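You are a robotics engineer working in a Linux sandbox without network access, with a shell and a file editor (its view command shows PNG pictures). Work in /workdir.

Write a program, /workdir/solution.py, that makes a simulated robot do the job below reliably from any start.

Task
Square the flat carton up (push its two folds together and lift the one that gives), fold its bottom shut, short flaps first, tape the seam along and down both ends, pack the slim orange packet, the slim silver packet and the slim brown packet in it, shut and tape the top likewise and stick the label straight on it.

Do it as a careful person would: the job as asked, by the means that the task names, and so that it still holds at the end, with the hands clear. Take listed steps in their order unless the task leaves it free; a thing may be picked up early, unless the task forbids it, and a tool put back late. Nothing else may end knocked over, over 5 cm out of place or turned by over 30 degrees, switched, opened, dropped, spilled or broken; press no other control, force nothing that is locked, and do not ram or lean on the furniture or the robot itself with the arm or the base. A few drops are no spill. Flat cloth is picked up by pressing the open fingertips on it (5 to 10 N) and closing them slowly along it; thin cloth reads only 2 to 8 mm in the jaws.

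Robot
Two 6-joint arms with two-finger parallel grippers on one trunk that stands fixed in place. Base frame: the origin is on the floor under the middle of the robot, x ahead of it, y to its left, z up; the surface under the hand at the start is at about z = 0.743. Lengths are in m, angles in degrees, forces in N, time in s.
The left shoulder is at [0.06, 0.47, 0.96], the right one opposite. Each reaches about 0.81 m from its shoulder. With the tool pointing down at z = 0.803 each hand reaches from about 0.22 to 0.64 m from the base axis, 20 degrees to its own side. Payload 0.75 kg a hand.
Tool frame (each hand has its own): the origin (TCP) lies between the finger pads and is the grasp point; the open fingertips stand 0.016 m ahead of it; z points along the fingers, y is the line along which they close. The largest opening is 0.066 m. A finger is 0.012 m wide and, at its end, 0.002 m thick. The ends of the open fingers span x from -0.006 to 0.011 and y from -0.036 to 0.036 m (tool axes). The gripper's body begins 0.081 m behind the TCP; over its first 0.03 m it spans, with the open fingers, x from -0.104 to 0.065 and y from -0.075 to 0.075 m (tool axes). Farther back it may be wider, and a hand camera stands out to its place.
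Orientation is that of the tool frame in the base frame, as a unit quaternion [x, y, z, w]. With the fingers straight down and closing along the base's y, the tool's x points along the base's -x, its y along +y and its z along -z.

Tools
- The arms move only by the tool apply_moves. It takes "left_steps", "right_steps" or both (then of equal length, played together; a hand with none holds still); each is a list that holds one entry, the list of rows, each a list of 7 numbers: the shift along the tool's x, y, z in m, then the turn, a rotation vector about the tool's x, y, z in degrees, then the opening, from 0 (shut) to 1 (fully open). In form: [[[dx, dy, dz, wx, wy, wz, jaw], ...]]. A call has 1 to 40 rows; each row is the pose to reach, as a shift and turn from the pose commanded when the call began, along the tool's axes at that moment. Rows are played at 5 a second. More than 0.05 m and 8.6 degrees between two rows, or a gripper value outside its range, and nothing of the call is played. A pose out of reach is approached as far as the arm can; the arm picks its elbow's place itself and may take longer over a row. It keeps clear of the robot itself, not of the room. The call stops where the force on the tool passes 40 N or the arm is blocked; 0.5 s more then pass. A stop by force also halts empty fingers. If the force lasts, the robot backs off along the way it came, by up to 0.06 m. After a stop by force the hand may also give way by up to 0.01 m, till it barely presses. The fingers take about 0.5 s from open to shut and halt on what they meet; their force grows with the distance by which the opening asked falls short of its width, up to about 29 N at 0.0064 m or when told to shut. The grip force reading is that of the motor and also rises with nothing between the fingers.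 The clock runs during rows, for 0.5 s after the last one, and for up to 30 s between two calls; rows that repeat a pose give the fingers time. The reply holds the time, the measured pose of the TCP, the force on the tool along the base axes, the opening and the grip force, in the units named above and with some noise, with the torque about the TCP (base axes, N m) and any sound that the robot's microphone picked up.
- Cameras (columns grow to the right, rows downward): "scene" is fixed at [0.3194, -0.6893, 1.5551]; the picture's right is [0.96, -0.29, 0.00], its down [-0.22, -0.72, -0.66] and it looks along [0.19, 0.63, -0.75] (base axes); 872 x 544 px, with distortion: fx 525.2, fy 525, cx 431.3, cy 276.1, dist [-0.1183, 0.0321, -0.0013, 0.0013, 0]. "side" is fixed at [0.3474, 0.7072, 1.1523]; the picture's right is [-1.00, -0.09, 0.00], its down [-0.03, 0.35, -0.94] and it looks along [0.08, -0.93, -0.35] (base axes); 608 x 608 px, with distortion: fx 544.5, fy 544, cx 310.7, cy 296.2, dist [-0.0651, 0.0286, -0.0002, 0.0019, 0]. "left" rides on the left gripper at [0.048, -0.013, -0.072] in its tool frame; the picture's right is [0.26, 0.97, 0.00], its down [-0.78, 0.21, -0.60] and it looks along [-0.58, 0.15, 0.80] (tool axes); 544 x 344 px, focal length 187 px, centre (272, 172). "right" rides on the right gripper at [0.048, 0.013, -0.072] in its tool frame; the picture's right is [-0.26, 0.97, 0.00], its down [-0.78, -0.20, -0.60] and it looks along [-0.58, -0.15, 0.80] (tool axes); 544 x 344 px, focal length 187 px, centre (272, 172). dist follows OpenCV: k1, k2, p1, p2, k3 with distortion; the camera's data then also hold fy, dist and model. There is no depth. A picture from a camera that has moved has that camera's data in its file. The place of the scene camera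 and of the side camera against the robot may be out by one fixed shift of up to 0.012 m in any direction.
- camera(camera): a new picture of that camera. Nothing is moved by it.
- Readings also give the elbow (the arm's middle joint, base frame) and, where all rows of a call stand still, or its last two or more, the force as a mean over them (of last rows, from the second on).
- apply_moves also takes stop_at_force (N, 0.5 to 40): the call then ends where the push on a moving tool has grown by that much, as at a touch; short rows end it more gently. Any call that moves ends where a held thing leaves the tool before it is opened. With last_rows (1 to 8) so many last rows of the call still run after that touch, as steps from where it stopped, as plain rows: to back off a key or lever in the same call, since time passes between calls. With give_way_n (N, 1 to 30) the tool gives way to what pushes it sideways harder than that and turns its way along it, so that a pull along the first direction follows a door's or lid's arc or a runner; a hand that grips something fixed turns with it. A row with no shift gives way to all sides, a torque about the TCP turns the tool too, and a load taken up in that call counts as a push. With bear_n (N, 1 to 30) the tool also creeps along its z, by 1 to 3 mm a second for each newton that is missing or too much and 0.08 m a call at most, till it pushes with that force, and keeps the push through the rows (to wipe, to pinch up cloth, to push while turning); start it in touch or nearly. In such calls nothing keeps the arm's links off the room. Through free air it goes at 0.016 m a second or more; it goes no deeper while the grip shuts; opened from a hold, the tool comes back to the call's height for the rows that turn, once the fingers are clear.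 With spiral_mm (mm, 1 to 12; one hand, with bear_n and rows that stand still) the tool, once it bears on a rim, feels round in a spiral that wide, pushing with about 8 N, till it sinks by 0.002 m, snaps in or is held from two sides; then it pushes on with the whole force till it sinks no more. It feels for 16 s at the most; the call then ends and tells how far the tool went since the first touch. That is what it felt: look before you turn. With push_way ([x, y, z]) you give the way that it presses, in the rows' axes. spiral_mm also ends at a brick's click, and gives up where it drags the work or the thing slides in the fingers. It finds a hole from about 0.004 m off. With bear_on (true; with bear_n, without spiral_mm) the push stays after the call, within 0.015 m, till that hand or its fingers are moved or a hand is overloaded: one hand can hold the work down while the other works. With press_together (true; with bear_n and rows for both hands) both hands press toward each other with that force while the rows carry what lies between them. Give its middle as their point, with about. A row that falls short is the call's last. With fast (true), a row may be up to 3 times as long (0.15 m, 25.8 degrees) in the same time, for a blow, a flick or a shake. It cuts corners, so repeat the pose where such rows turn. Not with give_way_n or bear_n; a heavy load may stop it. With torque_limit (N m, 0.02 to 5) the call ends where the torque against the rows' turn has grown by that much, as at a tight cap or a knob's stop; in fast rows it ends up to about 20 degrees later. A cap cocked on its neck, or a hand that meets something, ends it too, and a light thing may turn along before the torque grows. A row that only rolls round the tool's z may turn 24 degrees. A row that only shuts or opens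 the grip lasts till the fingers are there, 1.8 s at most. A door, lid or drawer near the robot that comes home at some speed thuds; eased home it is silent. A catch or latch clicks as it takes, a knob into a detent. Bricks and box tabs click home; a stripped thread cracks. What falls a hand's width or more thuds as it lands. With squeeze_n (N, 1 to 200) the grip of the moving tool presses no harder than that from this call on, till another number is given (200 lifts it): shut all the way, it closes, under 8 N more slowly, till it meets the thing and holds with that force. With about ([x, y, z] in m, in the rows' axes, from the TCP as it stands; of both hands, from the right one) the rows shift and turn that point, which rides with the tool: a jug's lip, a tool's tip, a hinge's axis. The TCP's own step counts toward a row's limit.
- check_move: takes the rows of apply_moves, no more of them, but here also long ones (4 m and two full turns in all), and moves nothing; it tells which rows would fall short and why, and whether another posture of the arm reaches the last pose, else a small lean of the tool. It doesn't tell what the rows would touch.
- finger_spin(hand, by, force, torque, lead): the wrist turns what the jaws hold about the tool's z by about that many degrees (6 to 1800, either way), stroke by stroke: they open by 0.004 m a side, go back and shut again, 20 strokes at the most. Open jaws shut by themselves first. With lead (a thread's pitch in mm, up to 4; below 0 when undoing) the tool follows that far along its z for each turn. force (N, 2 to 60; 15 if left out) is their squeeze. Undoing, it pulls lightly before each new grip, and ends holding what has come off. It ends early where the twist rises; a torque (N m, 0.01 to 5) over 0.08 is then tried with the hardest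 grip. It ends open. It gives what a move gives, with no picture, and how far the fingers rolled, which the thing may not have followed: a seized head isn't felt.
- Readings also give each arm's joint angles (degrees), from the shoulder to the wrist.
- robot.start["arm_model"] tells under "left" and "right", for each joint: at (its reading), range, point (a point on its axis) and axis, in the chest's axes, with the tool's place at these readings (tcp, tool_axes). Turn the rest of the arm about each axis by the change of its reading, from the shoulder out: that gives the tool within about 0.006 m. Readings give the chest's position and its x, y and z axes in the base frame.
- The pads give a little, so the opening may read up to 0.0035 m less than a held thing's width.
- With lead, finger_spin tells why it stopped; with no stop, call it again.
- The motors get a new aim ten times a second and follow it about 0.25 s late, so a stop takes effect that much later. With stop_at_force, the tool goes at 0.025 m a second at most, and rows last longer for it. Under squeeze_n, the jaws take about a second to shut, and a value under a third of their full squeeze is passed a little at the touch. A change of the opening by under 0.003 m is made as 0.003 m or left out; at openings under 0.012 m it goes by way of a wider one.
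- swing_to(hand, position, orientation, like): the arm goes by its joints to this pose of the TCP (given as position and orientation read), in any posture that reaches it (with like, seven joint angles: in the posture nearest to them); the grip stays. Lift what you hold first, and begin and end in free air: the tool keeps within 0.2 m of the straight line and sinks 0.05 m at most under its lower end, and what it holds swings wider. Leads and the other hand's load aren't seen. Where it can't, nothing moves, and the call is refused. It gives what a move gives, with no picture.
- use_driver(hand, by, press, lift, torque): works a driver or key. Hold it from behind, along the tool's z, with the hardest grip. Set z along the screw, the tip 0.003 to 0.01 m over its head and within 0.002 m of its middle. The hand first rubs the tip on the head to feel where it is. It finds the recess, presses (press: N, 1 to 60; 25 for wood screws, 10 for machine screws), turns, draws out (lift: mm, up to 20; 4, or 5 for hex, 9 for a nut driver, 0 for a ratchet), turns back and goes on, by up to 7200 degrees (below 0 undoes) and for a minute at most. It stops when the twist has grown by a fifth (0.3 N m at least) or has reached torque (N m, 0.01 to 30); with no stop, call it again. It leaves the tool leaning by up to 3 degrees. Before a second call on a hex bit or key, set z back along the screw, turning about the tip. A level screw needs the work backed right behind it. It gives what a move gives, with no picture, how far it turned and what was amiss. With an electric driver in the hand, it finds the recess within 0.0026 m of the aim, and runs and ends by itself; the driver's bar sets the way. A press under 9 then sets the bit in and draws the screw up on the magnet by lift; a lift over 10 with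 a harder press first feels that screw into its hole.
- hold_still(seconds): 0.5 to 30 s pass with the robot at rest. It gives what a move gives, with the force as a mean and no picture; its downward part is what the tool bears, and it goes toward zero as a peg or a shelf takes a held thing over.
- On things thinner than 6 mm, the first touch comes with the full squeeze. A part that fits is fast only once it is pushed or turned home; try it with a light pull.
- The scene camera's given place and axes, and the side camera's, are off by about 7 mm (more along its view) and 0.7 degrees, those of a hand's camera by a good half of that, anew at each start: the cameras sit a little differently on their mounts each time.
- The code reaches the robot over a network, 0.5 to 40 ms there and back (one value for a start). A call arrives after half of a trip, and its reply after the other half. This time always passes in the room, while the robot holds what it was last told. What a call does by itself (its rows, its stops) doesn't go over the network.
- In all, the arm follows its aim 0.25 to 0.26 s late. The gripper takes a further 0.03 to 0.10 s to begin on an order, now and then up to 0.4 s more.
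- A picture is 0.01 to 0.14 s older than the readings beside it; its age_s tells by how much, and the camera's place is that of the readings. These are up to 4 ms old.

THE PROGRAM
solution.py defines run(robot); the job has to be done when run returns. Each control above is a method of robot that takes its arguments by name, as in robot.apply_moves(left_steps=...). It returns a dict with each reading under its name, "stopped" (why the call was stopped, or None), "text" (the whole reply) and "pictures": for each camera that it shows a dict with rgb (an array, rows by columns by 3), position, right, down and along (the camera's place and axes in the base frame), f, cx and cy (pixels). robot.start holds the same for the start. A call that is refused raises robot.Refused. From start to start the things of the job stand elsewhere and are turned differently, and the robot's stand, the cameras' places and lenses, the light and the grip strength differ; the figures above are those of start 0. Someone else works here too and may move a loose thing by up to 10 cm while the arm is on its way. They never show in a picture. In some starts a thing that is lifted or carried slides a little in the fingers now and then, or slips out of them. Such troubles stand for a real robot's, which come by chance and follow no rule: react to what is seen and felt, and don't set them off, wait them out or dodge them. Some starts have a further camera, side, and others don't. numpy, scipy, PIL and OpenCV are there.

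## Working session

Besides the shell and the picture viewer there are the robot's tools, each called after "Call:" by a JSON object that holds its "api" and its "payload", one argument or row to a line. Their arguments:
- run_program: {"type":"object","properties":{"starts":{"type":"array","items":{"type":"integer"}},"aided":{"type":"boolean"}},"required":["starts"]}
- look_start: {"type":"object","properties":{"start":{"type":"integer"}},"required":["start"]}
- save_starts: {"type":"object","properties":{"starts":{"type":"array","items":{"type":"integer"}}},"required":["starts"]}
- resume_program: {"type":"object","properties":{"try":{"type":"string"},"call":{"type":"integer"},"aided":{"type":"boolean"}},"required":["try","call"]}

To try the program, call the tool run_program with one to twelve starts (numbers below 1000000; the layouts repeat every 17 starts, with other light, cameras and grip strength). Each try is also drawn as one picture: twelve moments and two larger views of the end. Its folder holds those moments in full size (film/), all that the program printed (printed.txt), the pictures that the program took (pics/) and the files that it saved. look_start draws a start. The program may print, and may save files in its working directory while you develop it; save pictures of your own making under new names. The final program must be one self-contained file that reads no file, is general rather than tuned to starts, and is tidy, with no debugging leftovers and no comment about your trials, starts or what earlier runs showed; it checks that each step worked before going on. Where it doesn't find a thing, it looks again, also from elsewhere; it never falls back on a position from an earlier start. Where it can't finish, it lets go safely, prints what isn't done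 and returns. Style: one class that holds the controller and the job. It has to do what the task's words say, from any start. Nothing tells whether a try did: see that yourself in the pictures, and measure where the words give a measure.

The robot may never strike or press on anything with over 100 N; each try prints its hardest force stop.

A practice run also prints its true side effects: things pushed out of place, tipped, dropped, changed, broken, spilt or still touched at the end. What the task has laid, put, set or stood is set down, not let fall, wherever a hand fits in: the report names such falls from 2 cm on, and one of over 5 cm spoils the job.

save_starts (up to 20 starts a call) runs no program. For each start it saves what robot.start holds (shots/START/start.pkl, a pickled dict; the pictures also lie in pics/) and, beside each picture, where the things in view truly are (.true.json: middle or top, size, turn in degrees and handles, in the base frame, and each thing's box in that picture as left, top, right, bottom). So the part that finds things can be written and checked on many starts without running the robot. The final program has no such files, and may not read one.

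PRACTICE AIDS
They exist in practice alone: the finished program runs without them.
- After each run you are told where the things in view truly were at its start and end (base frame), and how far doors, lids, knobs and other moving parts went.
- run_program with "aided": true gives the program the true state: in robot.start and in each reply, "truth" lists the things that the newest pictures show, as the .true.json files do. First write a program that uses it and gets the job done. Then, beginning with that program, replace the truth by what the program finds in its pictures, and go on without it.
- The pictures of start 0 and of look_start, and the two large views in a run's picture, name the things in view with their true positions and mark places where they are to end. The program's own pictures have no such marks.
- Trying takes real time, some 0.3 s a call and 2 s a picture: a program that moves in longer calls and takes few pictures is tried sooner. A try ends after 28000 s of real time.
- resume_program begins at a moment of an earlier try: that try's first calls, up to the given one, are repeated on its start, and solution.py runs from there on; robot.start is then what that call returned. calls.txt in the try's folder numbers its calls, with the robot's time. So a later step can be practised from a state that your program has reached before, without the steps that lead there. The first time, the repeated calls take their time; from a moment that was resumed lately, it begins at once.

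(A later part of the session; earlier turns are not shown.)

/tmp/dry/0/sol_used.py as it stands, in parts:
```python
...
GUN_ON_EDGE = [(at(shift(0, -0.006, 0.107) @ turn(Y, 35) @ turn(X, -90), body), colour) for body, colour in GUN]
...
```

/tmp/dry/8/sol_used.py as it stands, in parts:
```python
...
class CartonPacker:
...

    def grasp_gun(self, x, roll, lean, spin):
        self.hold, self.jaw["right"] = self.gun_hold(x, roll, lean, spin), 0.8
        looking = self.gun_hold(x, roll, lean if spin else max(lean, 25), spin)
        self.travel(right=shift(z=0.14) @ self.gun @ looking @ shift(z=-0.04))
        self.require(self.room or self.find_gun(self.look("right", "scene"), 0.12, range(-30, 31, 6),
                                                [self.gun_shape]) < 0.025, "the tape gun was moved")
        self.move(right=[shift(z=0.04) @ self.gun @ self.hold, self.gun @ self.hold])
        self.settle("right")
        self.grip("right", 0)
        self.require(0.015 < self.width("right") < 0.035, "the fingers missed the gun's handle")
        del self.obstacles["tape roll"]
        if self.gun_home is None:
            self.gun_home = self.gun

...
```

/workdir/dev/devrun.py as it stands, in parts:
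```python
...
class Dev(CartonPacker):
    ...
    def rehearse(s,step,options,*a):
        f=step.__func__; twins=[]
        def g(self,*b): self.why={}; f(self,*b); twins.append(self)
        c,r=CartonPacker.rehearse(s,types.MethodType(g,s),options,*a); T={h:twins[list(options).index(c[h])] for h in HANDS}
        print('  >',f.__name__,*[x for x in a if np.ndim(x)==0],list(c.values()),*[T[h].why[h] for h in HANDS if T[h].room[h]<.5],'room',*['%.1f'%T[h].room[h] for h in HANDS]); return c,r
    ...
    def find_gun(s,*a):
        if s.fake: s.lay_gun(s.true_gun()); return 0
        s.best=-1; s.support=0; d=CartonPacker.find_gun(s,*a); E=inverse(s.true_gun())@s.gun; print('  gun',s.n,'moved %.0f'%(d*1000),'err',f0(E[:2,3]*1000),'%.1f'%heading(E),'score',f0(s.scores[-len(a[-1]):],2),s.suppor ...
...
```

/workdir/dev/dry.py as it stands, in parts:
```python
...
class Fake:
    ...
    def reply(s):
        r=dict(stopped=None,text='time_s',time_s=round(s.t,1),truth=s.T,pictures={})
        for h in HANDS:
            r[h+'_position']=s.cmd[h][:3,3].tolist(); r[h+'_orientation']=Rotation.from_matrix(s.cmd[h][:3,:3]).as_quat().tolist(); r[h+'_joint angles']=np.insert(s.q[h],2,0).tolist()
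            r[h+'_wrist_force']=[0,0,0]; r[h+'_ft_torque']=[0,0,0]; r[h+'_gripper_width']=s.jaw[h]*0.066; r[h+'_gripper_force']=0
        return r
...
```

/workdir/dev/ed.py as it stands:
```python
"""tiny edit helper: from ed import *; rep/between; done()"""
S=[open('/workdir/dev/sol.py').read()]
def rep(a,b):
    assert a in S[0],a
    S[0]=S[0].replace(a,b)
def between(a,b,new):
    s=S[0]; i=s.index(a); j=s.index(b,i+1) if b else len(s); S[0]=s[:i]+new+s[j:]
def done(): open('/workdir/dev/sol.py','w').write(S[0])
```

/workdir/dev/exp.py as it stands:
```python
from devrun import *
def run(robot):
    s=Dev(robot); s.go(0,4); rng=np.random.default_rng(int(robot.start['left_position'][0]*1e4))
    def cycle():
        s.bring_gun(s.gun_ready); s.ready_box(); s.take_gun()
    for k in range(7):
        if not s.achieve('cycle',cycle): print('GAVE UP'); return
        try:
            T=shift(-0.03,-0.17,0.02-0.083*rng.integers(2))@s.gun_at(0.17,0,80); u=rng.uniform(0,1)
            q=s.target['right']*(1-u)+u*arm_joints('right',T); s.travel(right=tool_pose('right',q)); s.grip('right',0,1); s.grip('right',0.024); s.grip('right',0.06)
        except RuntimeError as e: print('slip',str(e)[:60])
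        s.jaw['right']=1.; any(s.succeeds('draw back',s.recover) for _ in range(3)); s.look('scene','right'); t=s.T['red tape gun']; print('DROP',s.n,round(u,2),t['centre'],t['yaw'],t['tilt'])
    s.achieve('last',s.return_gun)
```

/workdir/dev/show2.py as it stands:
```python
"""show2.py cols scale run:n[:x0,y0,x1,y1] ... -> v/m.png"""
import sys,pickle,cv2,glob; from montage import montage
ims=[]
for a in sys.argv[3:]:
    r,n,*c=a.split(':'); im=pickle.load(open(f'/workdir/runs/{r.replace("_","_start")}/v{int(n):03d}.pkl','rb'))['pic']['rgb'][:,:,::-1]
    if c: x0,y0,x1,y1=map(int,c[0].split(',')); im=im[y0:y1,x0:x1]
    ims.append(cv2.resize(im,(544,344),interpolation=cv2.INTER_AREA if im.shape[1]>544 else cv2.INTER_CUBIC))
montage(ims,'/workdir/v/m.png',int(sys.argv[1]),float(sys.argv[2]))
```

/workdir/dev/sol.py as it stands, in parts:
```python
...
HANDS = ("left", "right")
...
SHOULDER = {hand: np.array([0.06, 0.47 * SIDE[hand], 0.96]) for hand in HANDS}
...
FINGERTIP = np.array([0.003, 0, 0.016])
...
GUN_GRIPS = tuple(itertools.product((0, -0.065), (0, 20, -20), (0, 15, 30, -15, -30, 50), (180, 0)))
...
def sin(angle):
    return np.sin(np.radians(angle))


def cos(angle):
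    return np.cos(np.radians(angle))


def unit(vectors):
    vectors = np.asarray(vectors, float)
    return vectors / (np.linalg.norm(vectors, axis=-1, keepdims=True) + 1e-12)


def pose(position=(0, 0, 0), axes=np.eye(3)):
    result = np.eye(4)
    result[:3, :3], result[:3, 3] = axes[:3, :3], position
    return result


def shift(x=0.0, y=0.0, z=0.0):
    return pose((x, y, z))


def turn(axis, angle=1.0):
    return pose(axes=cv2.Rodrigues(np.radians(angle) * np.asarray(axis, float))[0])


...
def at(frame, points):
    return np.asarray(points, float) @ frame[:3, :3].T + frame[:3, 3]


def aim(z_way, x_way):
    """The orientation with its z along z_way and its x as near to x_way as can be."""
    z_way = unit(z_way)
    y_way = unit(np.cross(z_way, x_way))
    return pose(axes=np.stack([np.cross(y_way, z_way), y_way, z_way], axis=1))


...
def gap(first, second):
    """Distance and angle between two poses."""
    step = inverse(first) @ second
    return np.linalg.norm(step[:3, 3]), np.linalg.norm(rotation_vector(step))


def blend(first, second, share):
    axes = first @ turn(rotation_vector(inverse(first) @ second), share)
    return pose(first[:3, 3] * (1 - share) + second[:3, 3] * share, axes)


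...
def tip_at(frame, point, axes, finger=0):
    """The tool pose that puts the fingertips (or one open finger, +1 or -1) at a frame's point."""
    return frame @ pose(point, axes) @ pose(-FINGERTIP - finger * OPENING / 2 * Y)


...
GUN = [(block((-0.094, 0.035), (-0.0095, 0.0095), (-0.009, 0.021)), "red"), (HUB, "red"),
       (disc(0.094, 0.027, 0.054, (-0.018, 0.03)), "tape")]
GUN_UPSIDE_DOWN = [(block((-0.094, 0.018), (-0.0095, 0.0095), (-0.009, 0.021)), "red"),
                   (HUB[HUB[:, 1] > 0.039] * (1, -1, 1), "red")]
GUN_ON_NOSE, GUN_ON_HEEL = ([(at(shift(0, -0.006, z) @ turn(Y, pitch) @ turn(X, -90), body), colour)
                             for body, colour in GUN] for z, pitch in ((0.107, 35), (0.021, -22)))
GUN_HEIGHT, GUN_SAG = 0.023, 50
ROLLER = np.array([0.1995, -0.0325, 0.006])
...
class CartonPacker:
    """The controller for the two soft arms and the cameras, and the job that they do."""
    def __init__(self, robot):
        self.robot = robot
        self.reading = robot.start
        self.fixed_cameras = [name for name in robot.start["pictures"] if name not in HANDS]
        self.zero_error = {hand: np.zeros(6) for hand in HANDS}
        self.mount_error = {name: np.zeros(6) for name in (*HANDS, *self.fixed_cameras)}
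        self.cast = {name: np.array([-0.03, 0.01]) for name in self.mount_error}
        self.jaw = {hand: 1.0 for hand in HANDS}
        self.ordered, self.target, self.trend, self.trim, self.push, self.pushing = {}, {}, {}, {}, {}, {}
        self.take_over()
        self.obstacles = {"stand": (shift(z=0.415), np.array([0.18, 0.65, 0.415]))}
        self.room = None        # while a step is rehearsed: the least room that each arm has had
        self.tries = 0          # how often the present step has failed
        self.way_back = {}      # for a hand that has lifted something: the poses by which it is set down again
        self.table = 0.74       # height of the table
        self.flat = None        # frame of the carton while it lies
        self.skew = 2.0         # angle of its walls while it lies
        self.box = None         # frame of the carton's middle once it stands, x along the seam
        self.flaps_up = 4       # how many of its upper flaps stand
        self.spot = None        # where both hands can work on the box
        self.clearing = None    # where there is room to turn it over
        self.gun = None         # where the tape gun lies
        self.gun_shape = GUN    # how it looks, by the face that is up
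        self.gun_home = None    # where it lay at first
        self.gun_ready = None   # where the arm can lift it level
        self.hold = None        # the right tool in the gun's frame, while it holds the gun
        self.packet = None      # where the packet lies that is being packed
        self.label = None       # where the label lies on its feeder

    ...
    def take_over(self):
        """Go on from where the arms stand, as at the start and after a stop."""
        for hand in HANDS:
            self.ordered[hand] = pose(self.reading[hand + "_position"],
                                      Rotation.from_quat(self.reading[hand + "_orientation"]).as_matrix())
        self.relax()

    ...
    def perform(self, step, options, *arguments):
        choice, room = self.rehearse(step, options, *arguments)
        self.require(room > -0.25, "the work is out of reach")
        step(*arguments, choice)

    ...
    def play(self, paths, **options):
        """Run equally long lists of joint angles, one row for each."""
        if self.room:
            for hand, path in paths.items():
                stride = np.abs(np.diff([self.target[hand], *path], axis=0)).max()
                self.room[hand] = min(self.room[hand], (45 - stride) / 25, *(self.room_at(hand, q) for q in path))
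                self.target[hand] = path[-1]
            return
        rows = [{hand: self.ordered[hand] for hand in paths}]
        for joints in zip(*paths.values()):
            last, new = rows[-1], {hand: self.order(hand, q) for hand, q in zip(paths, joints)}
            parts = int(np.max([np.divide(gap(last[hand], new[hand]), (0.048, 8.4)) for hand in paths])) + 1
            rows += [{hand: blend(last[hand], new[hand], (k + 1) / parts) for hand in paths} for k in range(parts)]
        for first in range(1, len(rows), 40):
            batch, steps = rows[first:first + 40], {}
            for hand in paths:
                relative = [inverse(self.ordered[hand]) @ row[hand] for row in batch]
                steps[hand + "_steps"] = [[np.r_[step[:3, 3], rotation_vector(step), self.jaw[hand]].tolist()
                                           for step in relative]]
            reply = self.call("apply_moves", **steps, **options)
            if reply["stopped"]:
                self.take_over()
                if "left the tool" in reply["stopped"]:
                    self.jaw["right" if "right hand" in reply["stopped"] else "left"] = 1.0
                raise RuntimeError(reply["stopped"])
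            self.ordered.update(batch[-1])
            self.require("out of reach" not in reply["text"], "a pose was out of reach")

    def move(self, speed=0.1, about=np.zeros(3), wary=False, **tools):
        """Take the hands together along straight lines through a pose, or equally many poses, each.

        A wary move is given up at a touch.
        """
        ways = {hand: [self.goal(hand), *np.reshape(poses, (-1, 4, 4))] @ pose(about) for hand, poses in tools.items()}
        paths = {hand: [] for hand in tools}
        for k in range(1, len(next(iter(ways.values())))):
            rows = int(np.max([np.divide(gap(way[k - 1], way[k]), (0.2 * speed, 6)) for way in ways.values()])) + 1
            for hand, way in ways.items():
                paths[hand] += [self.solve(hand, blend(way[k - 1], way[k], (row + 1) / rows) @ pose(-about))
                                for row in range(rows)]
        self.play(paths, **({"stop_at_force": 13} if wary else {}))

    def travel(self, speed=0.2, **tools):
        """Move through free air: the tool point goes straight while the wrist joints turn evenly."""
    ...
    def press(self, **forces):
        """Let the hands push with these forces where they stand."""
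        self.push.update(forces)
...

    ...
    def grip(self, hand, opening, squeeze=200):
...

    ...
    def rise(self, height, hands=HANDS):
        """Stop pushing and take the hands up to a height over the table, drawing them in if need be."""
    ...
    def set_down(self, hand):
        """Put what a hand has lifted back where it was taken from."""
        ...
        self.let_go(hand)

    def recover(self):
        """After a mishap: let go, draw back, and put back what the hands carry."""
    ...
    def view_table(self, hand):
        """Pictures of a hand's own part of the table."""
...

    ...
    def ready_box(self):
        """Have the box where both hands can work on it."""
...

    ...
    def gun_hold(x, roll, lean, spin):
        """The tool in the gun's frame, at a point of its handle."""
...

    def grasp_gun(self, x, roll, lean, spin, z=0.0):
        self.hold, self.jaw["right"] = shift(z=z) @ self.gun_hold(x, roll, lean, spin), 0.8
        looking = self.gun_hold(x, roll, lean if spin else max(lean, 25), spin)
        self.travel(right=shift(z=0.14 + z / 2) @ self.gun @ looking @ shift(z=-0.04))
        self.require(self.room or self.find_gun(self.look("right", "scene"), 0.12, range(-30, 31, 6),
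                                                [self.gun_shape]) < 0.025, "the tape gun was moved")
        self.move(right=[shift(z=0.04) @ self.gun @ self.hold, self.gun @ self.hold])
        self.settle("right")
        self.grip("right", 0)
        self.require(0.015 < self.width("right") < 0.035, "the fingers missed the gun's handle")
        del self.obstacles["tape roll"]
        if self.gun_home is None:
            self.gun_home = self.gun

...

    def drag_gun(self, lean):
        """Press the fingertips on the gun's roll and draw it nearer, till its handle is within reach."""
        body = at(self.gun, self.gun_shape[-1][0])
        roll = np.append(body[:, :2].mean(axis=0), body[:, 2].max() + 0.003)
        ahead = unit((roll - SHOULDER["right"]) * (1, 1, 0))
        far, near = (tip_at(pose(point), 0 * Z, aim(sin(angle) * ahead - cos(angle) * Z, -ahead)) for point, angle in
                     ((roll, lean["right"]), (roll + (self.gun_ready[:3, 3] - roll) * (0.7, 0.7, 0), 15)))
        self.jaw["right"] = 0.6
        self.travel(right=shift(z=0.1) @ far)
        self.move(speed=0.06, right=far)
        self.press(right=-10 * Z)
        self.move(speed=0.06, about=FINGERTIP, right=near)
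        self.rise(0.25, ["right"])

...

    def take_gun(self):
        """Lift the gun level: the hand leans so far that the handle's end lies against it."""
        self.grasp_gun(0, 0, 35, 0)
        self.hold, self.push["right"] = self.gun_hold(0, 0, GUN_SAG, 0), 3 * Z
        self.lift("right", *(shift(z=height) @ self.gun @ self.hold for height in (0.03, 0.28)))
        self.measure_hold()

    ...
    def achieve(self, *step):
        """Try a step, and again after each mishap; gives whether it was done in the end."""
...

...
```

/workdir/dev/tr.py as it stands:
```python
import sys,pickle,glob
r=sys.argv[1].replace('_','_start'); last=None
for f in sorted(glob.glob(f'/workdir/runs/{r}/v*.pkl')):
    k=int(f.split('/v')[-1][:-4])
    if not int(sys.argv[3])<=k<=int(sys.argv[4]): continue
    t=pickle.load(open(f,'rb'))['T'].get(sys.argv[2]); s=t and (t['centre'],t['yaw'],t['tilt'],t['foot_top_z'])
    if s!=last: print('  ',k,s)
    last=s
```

```bash
cd /workdir/dev; cat > e1.py <<'EOF'
from ed import *
between('''            if reply["stopped"]:
                self.take_over()''','''    def move(self''','''            trouble = reply["stopped"] or "a pose was out of reach" * ("out of reach" in reply["text"])
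            if trouble:
                self.take_over()
                if "left the tool" in trouble:
                    self.jaw["right" if "right hand" in trouble else "left"] = 1.0
                raise RuntimeError(trouble)
            self.ordered.update(batch[-1])

''')
rep('''        self.obstacles = {"stand": (shift(z=0.415), np.array([0.18, 0.65, 0.415]))}
''','''        self.obstacles = {hand + " shoulder": (pose(SHOULDER[hand]), np.array([0.08, 0.08, 0.13])) for hand in HANDS}
        self.obstacles["stand"] = (shift(z=0.415), np.array([0.18, 0.65, 0.415]))
''')
rep('''GUN_ON_NOSE, GUN_ON_HEEL = ([(at(shift(0, -0.006, z) @ turn(Y, pitch) @ turn(X, -90), body), colour)
                             for body, colour in GUN] for z, pitch in ((0.107, 35), (0.021, -22)))
''','''GUN_ON_EDGE = [[(at(shift(0, -0.006, z) @ turn(Y, pitch) @ turn(X, -90), body), colour) for body, colour in GUN]
               for z, pitch in ((0.107, 35), (0.021, -22))]
''')
rep('''    def grasp_gun(self, x, roll, lean, spin, z=0.0):
        self.hold, self.jaw["right"] = shift(z=z) @ self.gun_hold(x, roll, lean, spin), 0.8
''','''    def grasp_gun(self, x, roll, lean, spin):
        self.hold, self.jaw["right"] = self.gun_hold(x, roll, lean, spin), 0.8
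''')
rep('shift(z=0.14 + z / 2)','shift(z=0.14)')
between('''    def drag_gun(self''','''    def take_gun(self''','''    def nudge_gun(self, lean):
        """With the fingertips on its roll, draw a lying gun toward free room, or tip a standing one that way."""
        body = at(self.gun, self.gun_shape[-1][0])
        start = np.append(body[:, :2].mean(axis=0), body[:, 2].max() + 0.003)
        way, force, self.jaw["right"] = (at(self.gun_ready, (0.06, 0, 0)) - start) * (1, 1, 0), 10, 0.6
        if start[2] > self.table + 0.08:
            side = self.gun[:3, 1] * np.sign(self.gun[:3, 1] @ way)
            start, way, force, self.jaw["right"] = start - 0.055 * side - 0.02 * Z, 0.09 * side, 0, 0.0
        ahead = unit((start - SHOULDER["right"]) * (1, 1, 0))
        first, last = (tip_at(pose(point), 0 * Z, aim(sin(angle) * ahead - cos(angle) * Z, -ahead))
                       for point, angle in ((start, lean["right"]), (start + way, 10 + lean["right"] / 3)))
        self.travel(right=shift(z=0.1) @ first)
        self.move(speed=0.06, right=first)
        self.press(right=-force * Z)
        self.move(speed=0.06, about=FINGERTIP, right=last)
        self.rise(0.25, ["right"])

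    def bring_gun(self, goal):
        """Look for the gun and see to it that it lies at a goal, the right way up; in stages, if need be."""
        for _ in range(5):
            self.gun = pose((0.52, -0.38, self.table + GUN_HEIGHT))
            self.find_gun(self.view_table("right"), 0.35, range(0, 360, 6), [GUN, GUN_UPSIDE_DOWN, *GUN_ON_EDGE])
            plans = []
            if self.gun_shape is GUN:
                if np.all(np.less(gap(self.gun, goal), (0.02, 10))):
                    return
                plans.append((self.slide_gun, GUN_GRIPS, goal))
            if self.gun_shape is GUN_UPSIDE_DOWN:
                plans.append((self.turn_gun_over, [grip for grip in GUN_GRIPS if grip[0] < 0]))
            if plans and np.any(np.greater(gap(self.gun, self.gun_ready), (0.05, 25))):
                halfway = pose(self.gun_ready[:3, 3], blend(self.gun, self.gun_ready, 0.5))
                plans.append((self.slide_gun, GUN_GRIPS, halfway))
            rooms = [min(self.rehearse(*plan)[1], 0.5) for plan in plans]
            best = np.argmax([*rooms, -0.15])
            self.perform(*[*plans, (self.nudge_gun, (10, 20, 30, 40, 50))][best])
            if self.gun_shape is GUN and best == 0:
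                return
        raise RuntimeError("the tape gun won't come to its place")

''')
done()
EOF
./py e1.py; grep -n "def find_gun" -A12 devrun.py | cut -c1-330; grep -n "def resumed" -A8 devrun.py; grep -n "^CK" ../runs/076_start40/out.txt | cut -c1-30; grep -n "^CK" ../runs/076_start38/out.txt | cut -c1-30 | tail -1;  grep -n "^CK" ../runs/075_start38/out.txt | cut -c1-30 | tail -1
```

```text
76:    def find_gun(s,*a):
77-        if s.fake: s.lay_gun(s.true_gun()); return 0
78-        s.best=-1; s.support=0; d=CartonPacker.find_gun(s,*a); E=inverse(s.true_gun())@s.gun; print('  gun',s.n,'moved %.0f'%(d*1000),'err',f0(E[:2,3]*1000),'%.1f'%heading(E),'score',f0(s.scores[-len(a[-1]):],2),s.support,'tilt',s.T['red tape gun']['tilt']); return d
79-    def fit(s,*a,**k):
80-        r=CartonPacker.fit(s,*a,**k); s.support=max(r[1],getattr(s,'support',0)); return r
81-    def held_gun(s):
82-        from core2 import gun_truth
83-        g=shift(-.058,-.018,.023); return pose(s.offset)@gun_truth(s.T['red tape gun'],s.tool('right')@inverse(s.hold))@g
84-    def measure_hold(s):
85-        if s.room or s.fake: return
86-        s.support=0; CartonPacker.measure_hold(s); G=s.held_gun(); M=s.tool('right')@inverse(s.hold)
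87-        print('  hold',s.n,f0(s.hold[:3,3]*1000),'sag %.0f'%np.degrees(np.arctan2(s.hold[0,2],-s.hold[2,2])),'roller err',f0((at(inverse(G)@M,ROLLER)-ROLLER)*1000),'rot',f0(rotation_vector(inverse(G)@M),1),'n',s.support)
88-    def roll(s,*st):
148:def resumed(robot,run):
149-    """find the checkpoint of that run number whose time matches"""
150-    import glob
151-    for f in glob.glob(f'/workdir/runs/{run}_start*/out.txt'):
152-        for l in open(f):
153-            m=re.match(r'CK (\d+) (\d+):\S+ t ([\d.]+)',l)
154-            if m and abs(float(m[3])-robot.start['time_s'])<.16: return Dev(robot,(f.split('/')[-2],int(m[1]))),int(m[2])+1
155-    raise Exception('no checkpoint at %s'%robot.start['time_s'])
2:CK 76 0:get_bearings t 117.2
4:CK 86 1:find_feeder t 133.8 
10:CK 107 2:open_carton t 167.
14:CK 126 3:square_carton t 21
18:CK 141 4:stand_carton t 241
18:CK 142 4:stand_carton t 270
18:CK 143 4:stand_carton t 271
```

```bash
cd /workdir/dev; cat > redrop.py <<'EOF'
from devrun import *
import glob
def run(robot):
    for run,n in (('076_start40',189),('075_start38',265),('075_start36',399),('076_start38',256),('076_start36',187)):
        l=[l for l in open(f'/workdir/runs/{run}/calls.txt') if l.split()[0].strip(':')==str(n)][0]
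        if any(abs(float(x)-robot.start['time_s'])<.16 for x in re.findall(r'\d+\.\d+',l)): break
    else: raise Exception('no case')
    ck=int([l for l in open(f'/workdir/runs/{run}/out.txt') if l.startswith('CK')][-1].split()[1])
    s=Dev(robot,(run,ck)); s.obstacles.update(CartonPacker(types.SimpleNamespace(start={**robot.start,'pictures':{}})).obstacles); s.take_over(); s.recover(); s.gun_home=s.gun_ready
    def cycle():
        s.bring_gun(s.gun_ready); s.ready_box(); s.take_gun(); s.set_down('right')
    print('CASE',run,s.achieve('cycle',cycle))
EOF
cp redrop.py exp.py; sed -n 187,191p ../runs/076_start40/calls.txt | cut -c1-100
```

```text
187 325.6 s apply_moves
188 326.4 s swing_to
189 327.1 s swing_to
190 327.1 s camera
191 327.1 s camera
```

Call:
{"api": "resume_program", "payload": {
  "try": "076_start40",
  "call": 189,
  "aided": true
}}

```text
start 40: the program ran to its end; ended at 519 s after 89 calls; force stops 0; side effects: none; picture: runs/077_start40/film.png
truly, at the start (base frame, m): flat carton middle [0.418, -0.152, 0.739], turned -90.0 degrees; slim orange packet middle [0.304, 0.125, 0.749], turned -91.0 degrees; flat carton inside top [0.373, -0.152, 0.826], turned -90.0 degrees; slim silver packet middle [0.389, 0.121, 0.749], turned -93.0 degrees; slim brown packet middle [0.474, 0.117, 0.749], turned -95.0 degrees; label middle [0.565, 0.128, 0.812], turned -93.0 degrees; flat carton front bottom flap middle [0.324, -0.152, 0.739], turned to 0.0 degrees (shut 90.0, open 0.0); flat carton left bottom flap middle [0.328, -0.117, 0.746], turned to 0.0 degrees (shut 90.0, open 0.0); flat carton left wall middle [0.418, -0.117, 0.746], turned to 2.0 degrees (shut 90.0, open 0.0); label feeder middle [0.591, 0.127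, 0.775], turned -93.0 degrees; flat carton back bottom flap middle [0.323, -0.322, 0.749], turned to 0.0 degrees (shut 90.0, open 0.0); flat carton back wall middle [0.417, -0.322, 0.749], turned to 178.0 degrees (shut 90.0, open 0.0); flat carton left top flap middle [0.508, -0.117, 0.746], turned to 0.0 degrees (shut 90.0, open 0.0); flat carton front top flap middle [0.512, -0.152, 0.739], turned to 0.0 degrees (shut 90.0, open 0.0); flat carton right bottom flap middle [0.327, -0.357, 0.742], turned to -0.0 degrees (shut 90.0, open 0.0); flat carton right wall middle [0.417, -0.357, 0.742], turned to 2.0 degrees (shut 90.0, open 0.0)
truly, at the end (base frame, m): flat carton middle [0.46, -0.011, 0.874], turned 154.0 degrees; slim orange packet middle [0.304, 0.125, 0.749], turned -91.0 degrees; flat carton inside top [0.422, -0.089, 0.918], turned 154.0 degrees; slim silver packet middle [0.389, 0.121, 0.749], turned -93.0 degrees; slim brown packet middle [0.474, 0.117, 0.749], turned -95.0 degrees; label middle [0.565, 0.128, 0.812], turned -93.0 degrees; red tape gun middle [0.462, -0.425, 0.766], turned 52.0 degrees; flat carton front bottom flap middle [0.46, -0.012, 0.967], turned to 1.3 degrees (shut 90.0, open 0.0); flat carton right bottom flap middle [0.31, -0.035, 0.964], turned to -0.0 degrees (shut 90.0, open 0.0); flat carton right wall middle [0.31, -0.035, 0.874], turned to 88.0 degrees (shut 90.0, open 0.0); flat carton back wall middle [0.379, -0.165, 0.874], turned to 92.0 degrees (shut 90.0, open 0.0); flat carton back bottom flap middle [0.379, -0.164, 0.967], turned to 0.4 degrees (shut 90.0, open 0.0); flat carton right top flap middle [0.31, -0.035, 0.784], turned to -0.0 degrees (shut 90.0, open 0.0); flat carton front top flap middle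 [0.46, -0.012, 0.78], turned to 1.1 degrees (shut 90.0, open 0.0); flat carton back top flap middle [0.379, -0.165, 0.78], turned to 0.0 degrees (shut 90.0, open 0.0); flat carton left wall middle [0.529, -0.141, 0.874], turned to 88.0 degrees (shut 90.0, open 0.0)
truly, parts that move: flat carton front bottom flap turns from 90 (shut) to 0 (open) degrees: 0 at the start, 0 to 1.3 on the way, 1.3 at the end; flat carton left bottom flap turns from 90 (shut) to 0 (open) degrees: 0 at the start, 0 to 0 on the way, 0 at the end; flat carton left wall turns from 90 (shut) to 0 (open) degrees: 2 at the start, 2 to 135 on the way, 88 at the end; flat carton back bottom flap turns from 90 (shut) to 0 (open) degrees: 0 at the start, 0 to 0.5 on the way, 0.4 at the end; flat carton back wall turns from 90 (shut) to 0 (open) degrees: 178 at the start, 45 to 178 on the way, 92 at the end; flat carton left top flap turns from 90 (shut) to 0 (open) degrees: 0 at the start, 0 to 0 on the way, 0 at the end; flat carton front top flap turns from 90 (shut) to 0 (open) degrees: 0 at the start, 0 to 1.1 on the way, 1.1 at the end; flat carton right bottom flap turns from 90 (shut) to 0 (open) degrees: -0 at the start, -0 to -0 on the way, -0 at the end
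```

Call:
{"api": "resume_program", "payload": {
  "try": "075_start38",
  "call": 265,
  "aided": true
}}

```text
start 38: the program ran to its end; ended at 756 s after 110 calls; force stops 2, the hardest at 43 N; side effects: none; picture: runs/078_start38/film.png
truly, at the start (base frame, m): flat carton middle [0.454, -0.017, 0.749], turned -66.0 degrees; slim orange packet middle [0.348, 0.196, 0.759], turned -87.0 degrees; flat carton inside top [0.413, -0.035, 0.836], turned -66.0 degrees; slim silver packet middle [0.43, 0.217, 0.759], turned -98.0 degrees; slim brown packet middle [0.553, 0.296, 0.759], turned 82.0 degrees; label middle [0.659, 0.256, 0.823], turned -78.0 degrees; flat carton left bottom flap middle [0.357, -0.021, 0.756], turned to 0.0 degrees (shut 90.0, open 0.0); flat carton front bottom flap middle [0.368, -0.055, 0.749], turned to 0.0 degrees (shut 90.0, open 0.0); flat carton left wall middle [0.439, 0.015, 0.756], turned to 2.0 degrees (shut 90.0, open 0.0); flat carton back bottom flap middle [0.438, -0.21, 0.759], turned to 0.0 degrees (shut 90.0, open 0.0); flat carton left top flap middle [0.521, 0.052, 0.756], turned to 0.0 degrees (shut 90.0, open 0.0); flat carton front top flap middle [0.539, 0.022, 0.749], turned to 0.0 degrees (shut 90.0, open 0.0); flat carton back wall middle [0.523, -0.172, 0.759], turned to 178.0 degrees (shut 90.0, open 0.0); flat carton right bottom flap middle [0.456, -0.24, 0.752], turned to -0.0 degrees (shut 90.0, open 0.0); flat carton right wall middle [0.538, -0.204, 0.752], turned to 2.0 degrees (shut 90.0, open 0.0); flat carton back top flap middle [0.609, -0.133, 0.759], turned to 0.0 degrees (shut 90.0, open 0.0)
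truly, at the end (base frame, m): flat carton middle [0.467, -0.003, 0.884], turned 157.0 degrees; slim orange packet middle [0.348, 0.196, 0.759], turned -87.0 degrees; flat carton inside top [0.433, -0.083, 0.929], turned 157.0 degrees; slim silver packet middle [0.43, 0.217, 0.759], turned -98.0 degrees; slim brown packet middle [0.553, 0.296, 0.759], turned 82.0 degrees; label middle [0.659, 0.256, 0.823], turned -78.0 degrees; flat carton back bottom flap middle [0.389, -0.158, 0.978], turned to 0.0 degrees (shut 90.0, open 0.0); flat carton back wall middle [0.389, -0.158, 0.884], turned to 93.8 degrees (shut 90.0, open 0.0); flat carton left bottom flap middle [0.54, -0.128, 0.974], turned to 0.0 degrees (shut 90.0, open 0.0); flat carton right bottom flap middle [0.316, -0.033, 0.974], turned to -0.1 degrees (shut 90.0, open 0.0); flat carton front bottom flap middle [0.467, -0.004, 0.978], turned to 1.2 degrees (shut 90.0, open 0.0); flat carton left wall middle [0.54, -0.128, 0.884], turned to 86.2 degrees (shut 90.0, open 0.0); flat carton right wall middle [0.316, -0.033, 0.884], turned to 86.2 degrees (shut 90.0, open 0.0); flat carton back top flap middle [0.389, -0.158, 0.79], turned to -0.1 degrees (shut 90.0, open 0.0); flat carton left top flap middle [0.54, -0.128, 0.794], turned to 0.0 degrees (shut 90.0, open 0.0); flat carton right top flap middle [0.316, -0.033, 0.794], turned to -0.0 degrees (shut 90.0, open 0.0)
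truly, parts that move: flat carton left bottom flap turns from 90 (shut) to 0 (open) degrees: 0 at the start, 0 to 0 on the way, 0 at the end; flat carton front bottom flap turns from 90 (shut) to 0 (open) degrees: 0 at the start, 0 to 1.3 on the way, 1.2 at the end; flat carton left wall turns from 90 (shut) to 0 (open) degrees: 2 at the start, 2 to 135 on the way, 86.2 at the end; flat carton back bottom flap turns from 90 (shut) to 0 (open) degrees: 0 at the start, -0.4 to 0 on the way, 0 at the end; flat carton left top flap turns from 90 (shut) to 0 (open) degrees: 0 at the start, 0 to 0 on the way, 0 at the end; flat carton front top flap turns from 90 (shut) to 0 (open) degrees: 0 at the start, 0 to 1.2 on the way, 1.2 at the end; flat carton back wall turns from 90 (shut) to 0 (open) degrees: 178 at the start, 45 to 178 on the way, 93.8 at the end; flat carton right bottom flap turns from 90 (shut) to 0 (open) degrees: -0 at the start, -0.1 to -0 on the way, -0.1 at the end
```

Call:
{"api": "resume_program", "payload": {
  "try": "076_start38",
  "call": 256,
  "aided": true
}}

```text
start 38: the program ran to its end; ended at 741 s after 122 calls; force stops 0; side effects: none; picture: runs/079_start38/film.png
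truly, at the start (base frame, m): flat carton middle [0.454, -0.017, 0.749], turned -66.0 degrees; slim orange packet middle [0.348, 0.196, 0.759], turned -87.0 degrees; flat carton inside top [0.413, -0.035, 0.836], turned -66.0 degrees; slim silver packet middle [0.43, 0.217, 0.759], turned -98.0 degrees; slim brown packet middle [0.553, 0.296, 0.759], turned 82.0 degrees; label middle [0.659, 0.256, 0.823], turned -78.0 degrees; flat carton left bottom flap middle [0.357, -0.021, 0.756], turned to 0.0 degrees (shut 90.0, open 0.0); flat carton front bottom flap middle [0.368, -0.055, 0.749], turned to 0.0 degrees (shut 90.0, open 0.0); flat carton left wall middle [0.439, 0.015, 0.756], turned to 2.0 degrees (shut 90.0, open 0.0); flat carton back bottom flap middle [0.438, -0.21, 0.759], turned to 0.0 degrees (shut 90.0, open 0.0); flat carton left top flap middle [0.521, 0.052, 0.756], turned to 0.0 degrees (shut 90.0, open 0.0); flat carton front top flap middle [0.539, 0.022, 0.749], turned to 0.0 degrees (shut 90.0, open 0.0); flat carton back wall middle [0.523, -0.172, 0.759], turned to 178.0 degrees (shut 90.0, open 0.0); flat carton right bottom flap middle [0.456, -0.24, 0.752], turned to -0.0 degrees (shut 90.0, open 0.0); flat carton right wall middle [0.538, -0.204, 0.752], turned to 2.0 degrees (shut 90.0, open 0.0); flat carton back top flap middle [0.609, -0.133, 0.759], turned to 0.0 degrees (shut 90.0, open 0.0)
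truly, at the end (base frame, m): flat carton middle [0.48, -0.01, 0.884], turned 156.0 degrees; slim orange packet middle [0.348, 0.196, 0.759], turned -87.0 degrees; flat carton inside top [0.445, -0.089, 0.929], turned 156.0 degrees; slim silver packet middle [0.43, 0.217, 0.759], turned -98.0 degrees; slim brown packet middle [0.553, 0.296, 0.759], turned 82.0 degrees; label middle [0.659, 0.256, 0.823], turned -78.0 degrees; red tape gun middle [0.476, -0.414, 0.777], turned 54.0 degrees; flat carton right bottom flap middle [0.324, -0.034, 0.974], turned to -0.1 degrees (shut 90.0, open 0.0); flat carton front bottom flap middle [0.48, -0.01, 0.978], turned to 1.2 degrees (shut 90.0, open 0.0); flat carton right wall middle [0.324, -0.034, 0.884], turned to 82.1 degrees (shut 90.0, open 0.0); block holder middle [0.535, -0.728, 0.758], turned 2.0 degrees; flat carton back wall middle [0.39, -0.158, 0.884], turned to 97.9 degrees (shut 90.0, open 0.0); flat carton back bottom flap middle [0.389, -0.158, 0.978], turned to -0.7 degrees (shut 90.0, open 0.0); flat carton right top flap middle [0.324, -0.034, 0.794], turned to -0.0 degrees (shut 90.0, open 0.0); flat carton back top flap middle [0.39, -0.157, 0.79], turned to 0.3 degrees (shut 90.0, open 0.0); flat carton front top flap middle [0.48, -0.01, 0.79], turned to 0.8 degrees (shut 90.0, open 0.0)
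truly, parts that move: flat carton left bottom flap turns from 90 (shut) to 0 (open) degrees: 0 at the start, 0 to 0 on the way, 0 at the end; flat carton front bottom flap turns from 90 (shut) to 0 (open) degrees: 0 at the start, 0 to 1.3 on the way, 1.2 at the end; flat carton left wall turns from 90 (shut) to 0 (open) degrees: 2 at the start, 2 to 135 on the way, 82.1 at the end; flat carton back bottom flap turns from 90 (shut) to 0 (open) degrees: 0 at the start, -0.8 to 0.4 on the way, -0.7 at the end; flat carton left top flap turns from 90 (shut) to 0 (open) degrees: 0 at the start, 0 to 0.5 on the way, 0.5 at the end; flat carton front top flap turns from 90 (shut) to 0 (open) degrees: 0 at the start, 0 to 1.2 on the way, 0.8 at the end; flat carton back wall turns from 90 (shut) to 0 (open) degrees: 178 at the start, 45 to 178 on the way, 97.9 at the end; flat carton right bottom flap turns from 90 (shut) to 0 (open) degrees: -0 at the start, -0.1 to -0 on the way, -0.1 at the end
```

Call:
{"api": "resume_program", "payload": {
  "try": "076_start36",
  "call": 187,
  "aided": true
}}

```text
start 36: the program ran to its end; ended at 534 s after 98 calls; force stops 0; side effects: none; picture: runs/080_start36/film.png
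truly, at the start (base frame, m): flat carton middle [0.384, -0.075, 0.741], turned -68.0 degrees; slim orange packet middle [0.34, 0.137, 0.751], turned -22.0 degrees; flat carton inside top [0.343, -0.092, 0.828], turned -68.0 degrees; slim silver packet middle [0.35, 0.3, 0.751], turned 84.0 degrees; slim brown packet middle [0.492, 0.184, 0.751], turned 74.0 degrees; label middle [0.63, 0.228, 0.815], turned -118.0 degrees; flat carton left bottom flap middle [0.288, -0.077, 0.748], turned to 0.0 degrees (shut 90.0, open 0.0); flat carton left wall middle [0.371, -0.043, 0.748], turned to 2.0 degrees (shut 90.0, open 0.0); flat carton front bottom flap middle [0.298, -0.111, 0.741], turned to 0.0 degrees (shut 90.0, open 0.0); flat carton left top flap middle [0.454, -0.009, 0.748], turned to 0.0 degrees (shut 90.0, open 0.0); flat carton front top flap middle [0.471, -0.04, 0.741], turned to 0.0 degrees (shut 90.0, open 0.0); label feeder middle [0.653, 0.215, 0.777], turned -118.0 degrees; flat carton back bottom flap middle [0.362, -0.268, 0.751], turned to 0.0 degrees (shut 90.0, open 0.0); flat carton back wall middle [0.449, -0.233, 0.751], turned to 178.0 degrees (shut 90.0, open 0.0); flat carton right bottom flap middle [0.379, -0.299, 0.744], turned to -0.0 degrees (shut 90.0, open 0.0); flat carton right wall middle [0.462, -0.265, 0.744], turned to 2.0 degrees (shut 90.0, open 0.0)
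truly, at the end (base frame, m): flat carton middle [0.456, 0.0, 0.876], turned 155.0 degrees; slim orange packet middle [0.34, 0.137, 0.751], turned -22.0 degrees; flat carton inside top [0.419, -0.078, 0.921], turned 155.0 degrees; slim silver packet middle [0.35, 0.3, 0.751], turned 84.0 degrees; slim brown packet middle [0.492, 0.184, 0.751], turned 74.0 degrees; label middle [0.63, 0.228, 0.815], turned -118.0 degrees; red tape gun middle [0.468, -0.413, 0.768], turned 53.0 degrees; flat carton front bottom flap middle [0.455, 0.0, 0.97], turned to 1.2 degrees (shut 90.0, open 0.0); flat carton right bottom flap middle [0.305, -0.026, 0.966], turned to -0.0 degrees (shut 90.0, open 0.0); flat carton right wall middle [0.305, -0.026, 0.876], turned to 86.9 degrees (shut 90.0, open 0.0); block holder middle [0.401, -0.726, 0.749], turned -3.0 degrees; flat carton back wall middle [0.375, -0.154, 0.876], turned to 93.1 degrees (shut 90.0, open 0.0); flat carton back bottom flap middle [0.375, -0.153, 0.97], turned to 0.2 degrees (shut 90.0, open 0.0); flat carton front top flap middle [0.455, 0.0, 0.782], turned to 0.8 degrees (shut 90.0, open 0.0); flat carton right top flap middle [0.305, -0.025, 0.786], turned to -0.0 degrees (shut 90.0, open 0.0); flat carton back top flap middle [0.375, -0.153, 0.782], turned to 0.1 degrees (shut 90.0, open 0.0)
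truly, parts that move: flat carton left bottom flap turns from 90 (shut) to 0 (open) degrees: 0 at the start, 0 to 0.1 on the way, 0.1 at the end; flat carton left wall turns from 90 (shut) to 0 (open) degrees: 2 at the start, 2 to 135 on the way, 86.9 at the end; flat carton front bottom flap turns from 90 (shut) to 0 (open) degrees: 0 at the start, 0 to 1.3 on the way, 1.2 at the end; flat carton left top flap turns from 90 (shut) to 0 (open) degrees: 0 at the start, 0 to 0 on the way, 0 at the end; flat carton front top flap turns from 90 (shut) to 0 (open) degrees: 0 at the start, 0 to 0.8 on the way, 0.8 at the end; flat carton back bottom flap turns from 90 (shut) to 0 (open) degrees: 0 at the start, -1.6 to 0.2 on the way, 0.2 at the end; flat carton back wall turns from 90 (shut) to 0 (open) degrees: 178 at the start, 45 to 178 on the way, 93.1 at the end; flat carton right bottom flap turns from 90 (shut) to 0 (open) degrees: -0 at the start, -0 to -0 on the way, -0 at the end
```

```bash
cd /workdir/dev; for r in 077 078 079 080; do grep -hE "CASE|^!!|^Couldn|gun|>>" ../runs/${r}_start*/out.txt | uniq | sed -E 's/\[\([^)]*\), /[/' | cut -c1-110; done
```

```text
  gun 157 moved 205 err -4,-27 1.4 score 0.02,0.17,0.18,0.45 302 tilt 90
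  > nudge_gun [10, 10] room 1.0 1.0
  gun 172 moved 234 err -8,-7 2.1 score -0.01,0.37,0.04,0.01 138 tilt 176
  > turn_gun_over [(-0.065, 20, -15, 180)] room 1.0 1.0
  > slide_gun [(0, 20, 0, 180)] room 1.0 1.0
  > turn_gun_over [(-0.065, 20, -15, 180)] room 1.0 1.0
  gun 175 moved 3 err -10,-8 1.9 score 0.67 84 tilt 176
  gun 197 moved 137 err 5,-7 1.1 score 0.84,0.35,0.27,0.45 343 tilt 0
  > slide_gun [(0, 0, 0, 180)] room 1.0 1.0
  gun 200 moved 1 err 3,-7 1.2 score 0.80 175 tilt 0
  gun 215 moved 2 err 5,-5 1.0 score 0.94 198 tilt 0
CASE 076_start40 True
  gun 159 moved 292 err 3,-13 -0.6 score -0.01,0.04,0.05,0.09 160 tilt 90
  > nudge_gun [10, 40] room 1.0 1.0
  gun 174 moved 218 err 80,-27 174.2 score 0.04,0.02,0.00,-0.00 47 tilt 90
  > slide_gun [(0, 0, 30, 180)] room 1.0 1.0
  gun 177 moved 13 err 69,-20 176.0 score 0.10 31 tilt 90
   >> 180 grasp_gun:1168 settle stopped in row 1 (right hand): the force on the tool passed its limit at 41 N 
!! 180 ['bring_gun:1229', 'slide_gun:1178', 'grasp_gun:1168', 'settle:546'] c 0.467,-0.003,0.884 y157 t90 w86 
Couldn't cycle: stopped in row 1 (right hand): the force on the tool passed its limit at 41 N (the readings ar
  gun 196 moved 309 err -1,18 28.2 score 0.01,0.02,0.00,-0.01 49 tilt 90
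  > turn_gun_over [(-0.065, 0, 0, 180)] r@1164 far room 1.0 -99.0
  > slide_gun [(0, 0, 0, 180)] r@1164 far room 1.0 -99.0
  > nudge_gun [10, 20] room 1.0 1.0
   >> 199 nudge_gun:1208 press stopped in row 5 (right hand): the force on the tool passed its limit at 43 N (
!! 199 ['bring_gun:1229', 'nudge_gun:1208', 'press:535'] c 0.467,-0.003,0.884 y157 t90 w86 b0,-0,1,0 t0,-0,1,-
Couldn't cycle: stopped in row 5 (right hand): the force on the tool passed its limit at 43 N (the readings ar
  gun 215 moved 342 err -6,45 -114.9 score 0.01,0.00,0.00,-0.01 58 tilt 90
  > slide_gun [(0, 0, 0, 180)] r@1164 far room 1.0 -99.0
  > nudge_gun [10, 10] r@1206 far room 1.0 -99.0
!! 215 ['bring_gun:1229'] c 0.467,-0.003,0.884 y157 t90 w86 b0,-0,1,0 t0,-0,1,-0
Couldn't cycle: the work is out of reach
  gun 231 moved 343 err 0,59 -118.2 score 0.01,-0.01,0.00,-0.03 52 tilt 90
  > slide_gun [(0, 0, 0, 180)] r@1164 far room 1.0 -99.0
  > nudge_gun [10, 10] r@1206 far room 1.0 -99.0
!! 231 ['bring_gun:1229'] c 0.467,-0.003,0.884 y157 t90 w86 b0,-0,1,0 t0,-0,1,-0
Couldn't cycle: the work is out of reach
!! 247 ['bring_gun:1216', 'find_gun:1137'] c 0.467,-0.003,0.884 y157 t90 w86 b0,-0,1,0 t0,-0,1,-0
Couldn't cycle: the tape gun isn't in sight
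CASE 075_start38 False
  gun 158 moved 302 err 5,-4 2.4 score 0.03,0.39,0.00,-0.01 142 tilt 175
  > turn_gun_over [(-0.065, 20, -30, 180)] r@1167 q2 room 1.0 -1.7
  > slide_gun [(0, -20, -30, 180)] r@1179 jump room 1.0 -12.0
  > nudge_gun [10, 10] room 1.0 1.0
  gun 173 moved 136 err 2,2 0.8 score 0.01,0.45,0.06,0.01 142 tilt 176
  > turn_gun_over [(-0.065, 20, -15, 180)] r@1189 q6 room 1.0 -0.2
  > slide_gun [(0, 20, -15, 180)] room 1.0 1.0
  gun 176 moved 1 err 2,1 -0.3 score 0.64 70 tilt 176
  gun 194 moved 127 err 3,5 -0.6 score 0.01,0.44,0.01,0.02 144 tilt 176
  > turn_gun_over [(-0.065, 0, 0, 180)] room 1.0 1.0
  > slide_gun [(0, 0, 0, 180)] room 1.0 1.0
  > turn_gun_over [(-0.065, 0, 0, 180)] room 1.0 1.0
  gun 197 moved 2 err 2,4 -0.7 score 0.36 77 tilt 176
  gun 218 moved 143 err -3,4 -0.1 score 0.62,0.21,0.23,0.37 276 tilt 0
  > slide_gun [(0, 0, 0, 180)] room 1.0 1.0
  gun 221 moved 1 err -2,3 0.0 score 0.59 141 tilt 0
  gun 250 moved 3 err -2,3 -0.3 score 0.45 132 tilt 0
CASE 076_start38 True
  gun 157 moved 290 err -0,6 -1.9 score 0.03,0.26,0.04,0.04 81 tilt 175
  > turn_gun_over [(-0.065, 20, -30, 0)] r@1189 obst room 1.0 0.2
  > slide_gun [(0, 0, -15, 180)] room 1.0 1.0
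  gun 160 moved 3 err -0,3 -0.5 score 0.60 91 tilt 175
  gun 179 moved 102 err -1,2 0.5 score 0.06,0.48,0.13,0.14 155 tilt 176
  > turn_gun_over [(-0.065, 0, 0, 180)] room 1.0 1.0
  gun 182 moved 1 err -1,2 0.4 score 0.38 80 tilt 176
  gun 205 moved 140 err -0,1 -0.5 score 0.67,0.35,0.23,0.34 337 tilt 0
  > slide_gun [(0, 0, 0, 180)] room 1.0 1.0
  gun 208 moved 0 err -1,2 -0.4 score 0.66 154 tilt 0
  gun 226 moved 2 err -1,1 -0.2 score 0.56 151 tilt 0
CASE 076_start36 True
```

```bash
cd /workdir/dev; ./L 078_38 160 165 60; ./py tr.py 078_38 "red tape gun" 150 200 | uniq -f1 | head; ./py show2.py 3 1.0 078_38:158 078_38:167 078_38:170 078_38:173 078_38:174 078_38:176; grep -n "def view_table" -A14 sol.py; grep -n "def search" -A32 sol.py
```

```text
160 nudge_gun:1206 travel | r e -2,-2,-0 F -6,-1,-0 w0 | c 0
161 nudge_gun:1207 move | r e 4,5,16 F -2,0,8 w0 | c 0.467,-
162 nudge_gun:1208 press | r e 5,5,16 F -0,1,11 w0 | c 0.467
163 nudge_gun:1209 move | r e 1,7,6 F -7,0,1 w0 | c 0.467,-0
164 rise:566 travel | r e -0,-2,-3 F -0,-0,-2 w0 | c 0.467,-
165 look_from:625 travel | r e 3,-1,0 F 4,2,2 w66 | c 0.467,
   152 ([0.57, -0.408, 0.777], 7.0, 0, [0.748, 0.806])
   158 ([0.758, -0.416, 0.797], 162.0, 90, [0.684, 0.91])
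   167 ([0.748, -0.464, 0.797], -165.0, 90, [0.684, 0.91])
   189 ([0.741, -0.478, 0.797], 179.0, 90, [0.684, 0.91])
630:    def view_table(self, hand):
631-        """Pictures of a hand's own part of the table."""
632-        aside, views = (0, 0.07, -0.05)[self.tries % 3] * SIDE[hand], []
633-        for x, y, ahead in LOOKOUTS[hand]:
634-            place = np.array([x, y + aside, self.table + 0.3])
635-            views += self.look_from(hand, place, (x + ahead, y - 0.03, self.table))
636-        return views + self.look("scene")
637-
638-    def eye(self, view):
639-        """The true pose of the camera that took a picture."""
640-        name, stated = view["name"], view["stated"]
641-        if name in HANDS:
642-            stated = tool_pose(name, view["joints"] + self.zero_error[name]) @ view["on_tool"]
643-        return stated @ nudge(self.mount_error[name])
644-
689:    def search(self, shape, frame, views, xs, ys, yaws, margin=0.012):
690-        """Try a shape at level shifts and turns from a frame; give the best place and its score, up to 1."""
691-        shifts = block(xs, ys, (0,))
692-        best = (-1.0, frame)
693-        for yaw in yaws:
694-            turned = pose(frame[:3, 3], turn(Z, yaw) @ frame)
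695-            scores = np.mean([likeness(view, self.eye(view), shape, turned, shifts, margin) for view in views], axis=0)
696-            if scores.max() > best[0]:
697-                best = (scores.max(), pose(shifts[scores.argmax()]) @ turned)
698-        return best[1], best[0]
699-
700-    def pinpoint(self, shape, frame, views, reach, yaws):
701-        """Search for a small thing within reach of a frame and fit it to its edges."""
702-        shifts = np.arange(-reach, reach, 0.006)
703-        frame, score = self.search(shape, frame, views, shifts, shifts, yaws, 0.006)
704-        return self.fit(shape, frame, views, ON_THE_LEVEL, (0.01, 0.005, 0.003))[0], score
705-
706-    def fit(self, shape, frame, views, spread, reaches=(0.02, 0.01, 0.005)):
707-        """Refine a shape's pose on its edges; spread is its doubt in mm and degrees along its own axes.
708-
709-        Gives the pose and the number of edge points that agree with it.
710-        """
711-        eyes, change, spread = [self.eye(view) for view in views], np.zeros(6), np.array(spread, float)
712-        for reach in reaches:
713-            matches = [edge_matches(view, eye, shape, frame @ nudge(change * spread), reach)
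714-                       for view, eye in zip(views, eyes)]
715-
716-            def residuals(trial):
717-                moved = frame @ nudge(trial * spread)
718-                return np.hstack([misfit(view, eye, moved, match) for view, eye, match in zip(views, eyes, matches)]
719-                                 + [trial / 2] * 16)
720-
721-            change = least_squares(residuals, change, loss="cauchy", f_scale=200 * reach, max_nfev=15).x
--
928:    def search_box(self, frame, flaps_up, views, reach, yaw):
929-        shape, shifts = standing_box(frame[2, 3] - self.table, flaps_up), np.arange(-reach, reach, 0.01)
930-        frame, score = self.search(shape, frame, views, shifts, shifts, range(-yaw, yaw + 1, 6))
931-        return self.fit(shape, frame, views, ON_THE_LEVEL)[0], score
932-
933-    def find_box(self):
934-        """Find the standing carton again; gives how far it moved."""
935-        if self.room:
936-            return 0.0
937-        known, doubt = self.box, (0.25, 78) if self.tries else (0.13, 30)
938-        frame, score = self.search_box(known, self.flaps_up, self.look(*HANDS, "scene"), *doubt)
939-        self.require(score > 0.1, "the box isn't in sight")
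940-        self.box = frame
941-        return gap(known, frame)[0]
942-
943-    def stands(self):
944-        """Step back and see whether the carton stands on end or lies."""
945-        self.rise(0.33)
946-        self.stand_by(self.spot[:3, 3] + 0.1 * Z, 0.33)
947-        views = self.look(*HANDS, "scene")
948-        self.box, standing = self.search_box(self.spot @ shift(z=RIM), 4, views, 0.2, 84)
949-        self.flat, lying = self.search(lying_tube(self.skew), self.flat, views, NEARBY, NEARBY, range(-60, 61, 6))
950-        return standing > lying
951-
952-    def bottom_up(self):
953-        """Step back and see whether the box shows its taped bottom or its open top."""
954-        self.view_box()
955-        top = pose((*self.box[:2, 3], self.table + RIM + HINGE), self.box)
956-        taped = self.tape_marks(top, self.look(*HANDS, "scene"), 0.3).mean() > 0.5
957-        self.box[2, 3], self.flaps_up = (self.table + RIM, 0) if taped else (self.table + TAPED, 4)
958-        return taped
959-
960-    def view_box(self, hands=HANDS):
```

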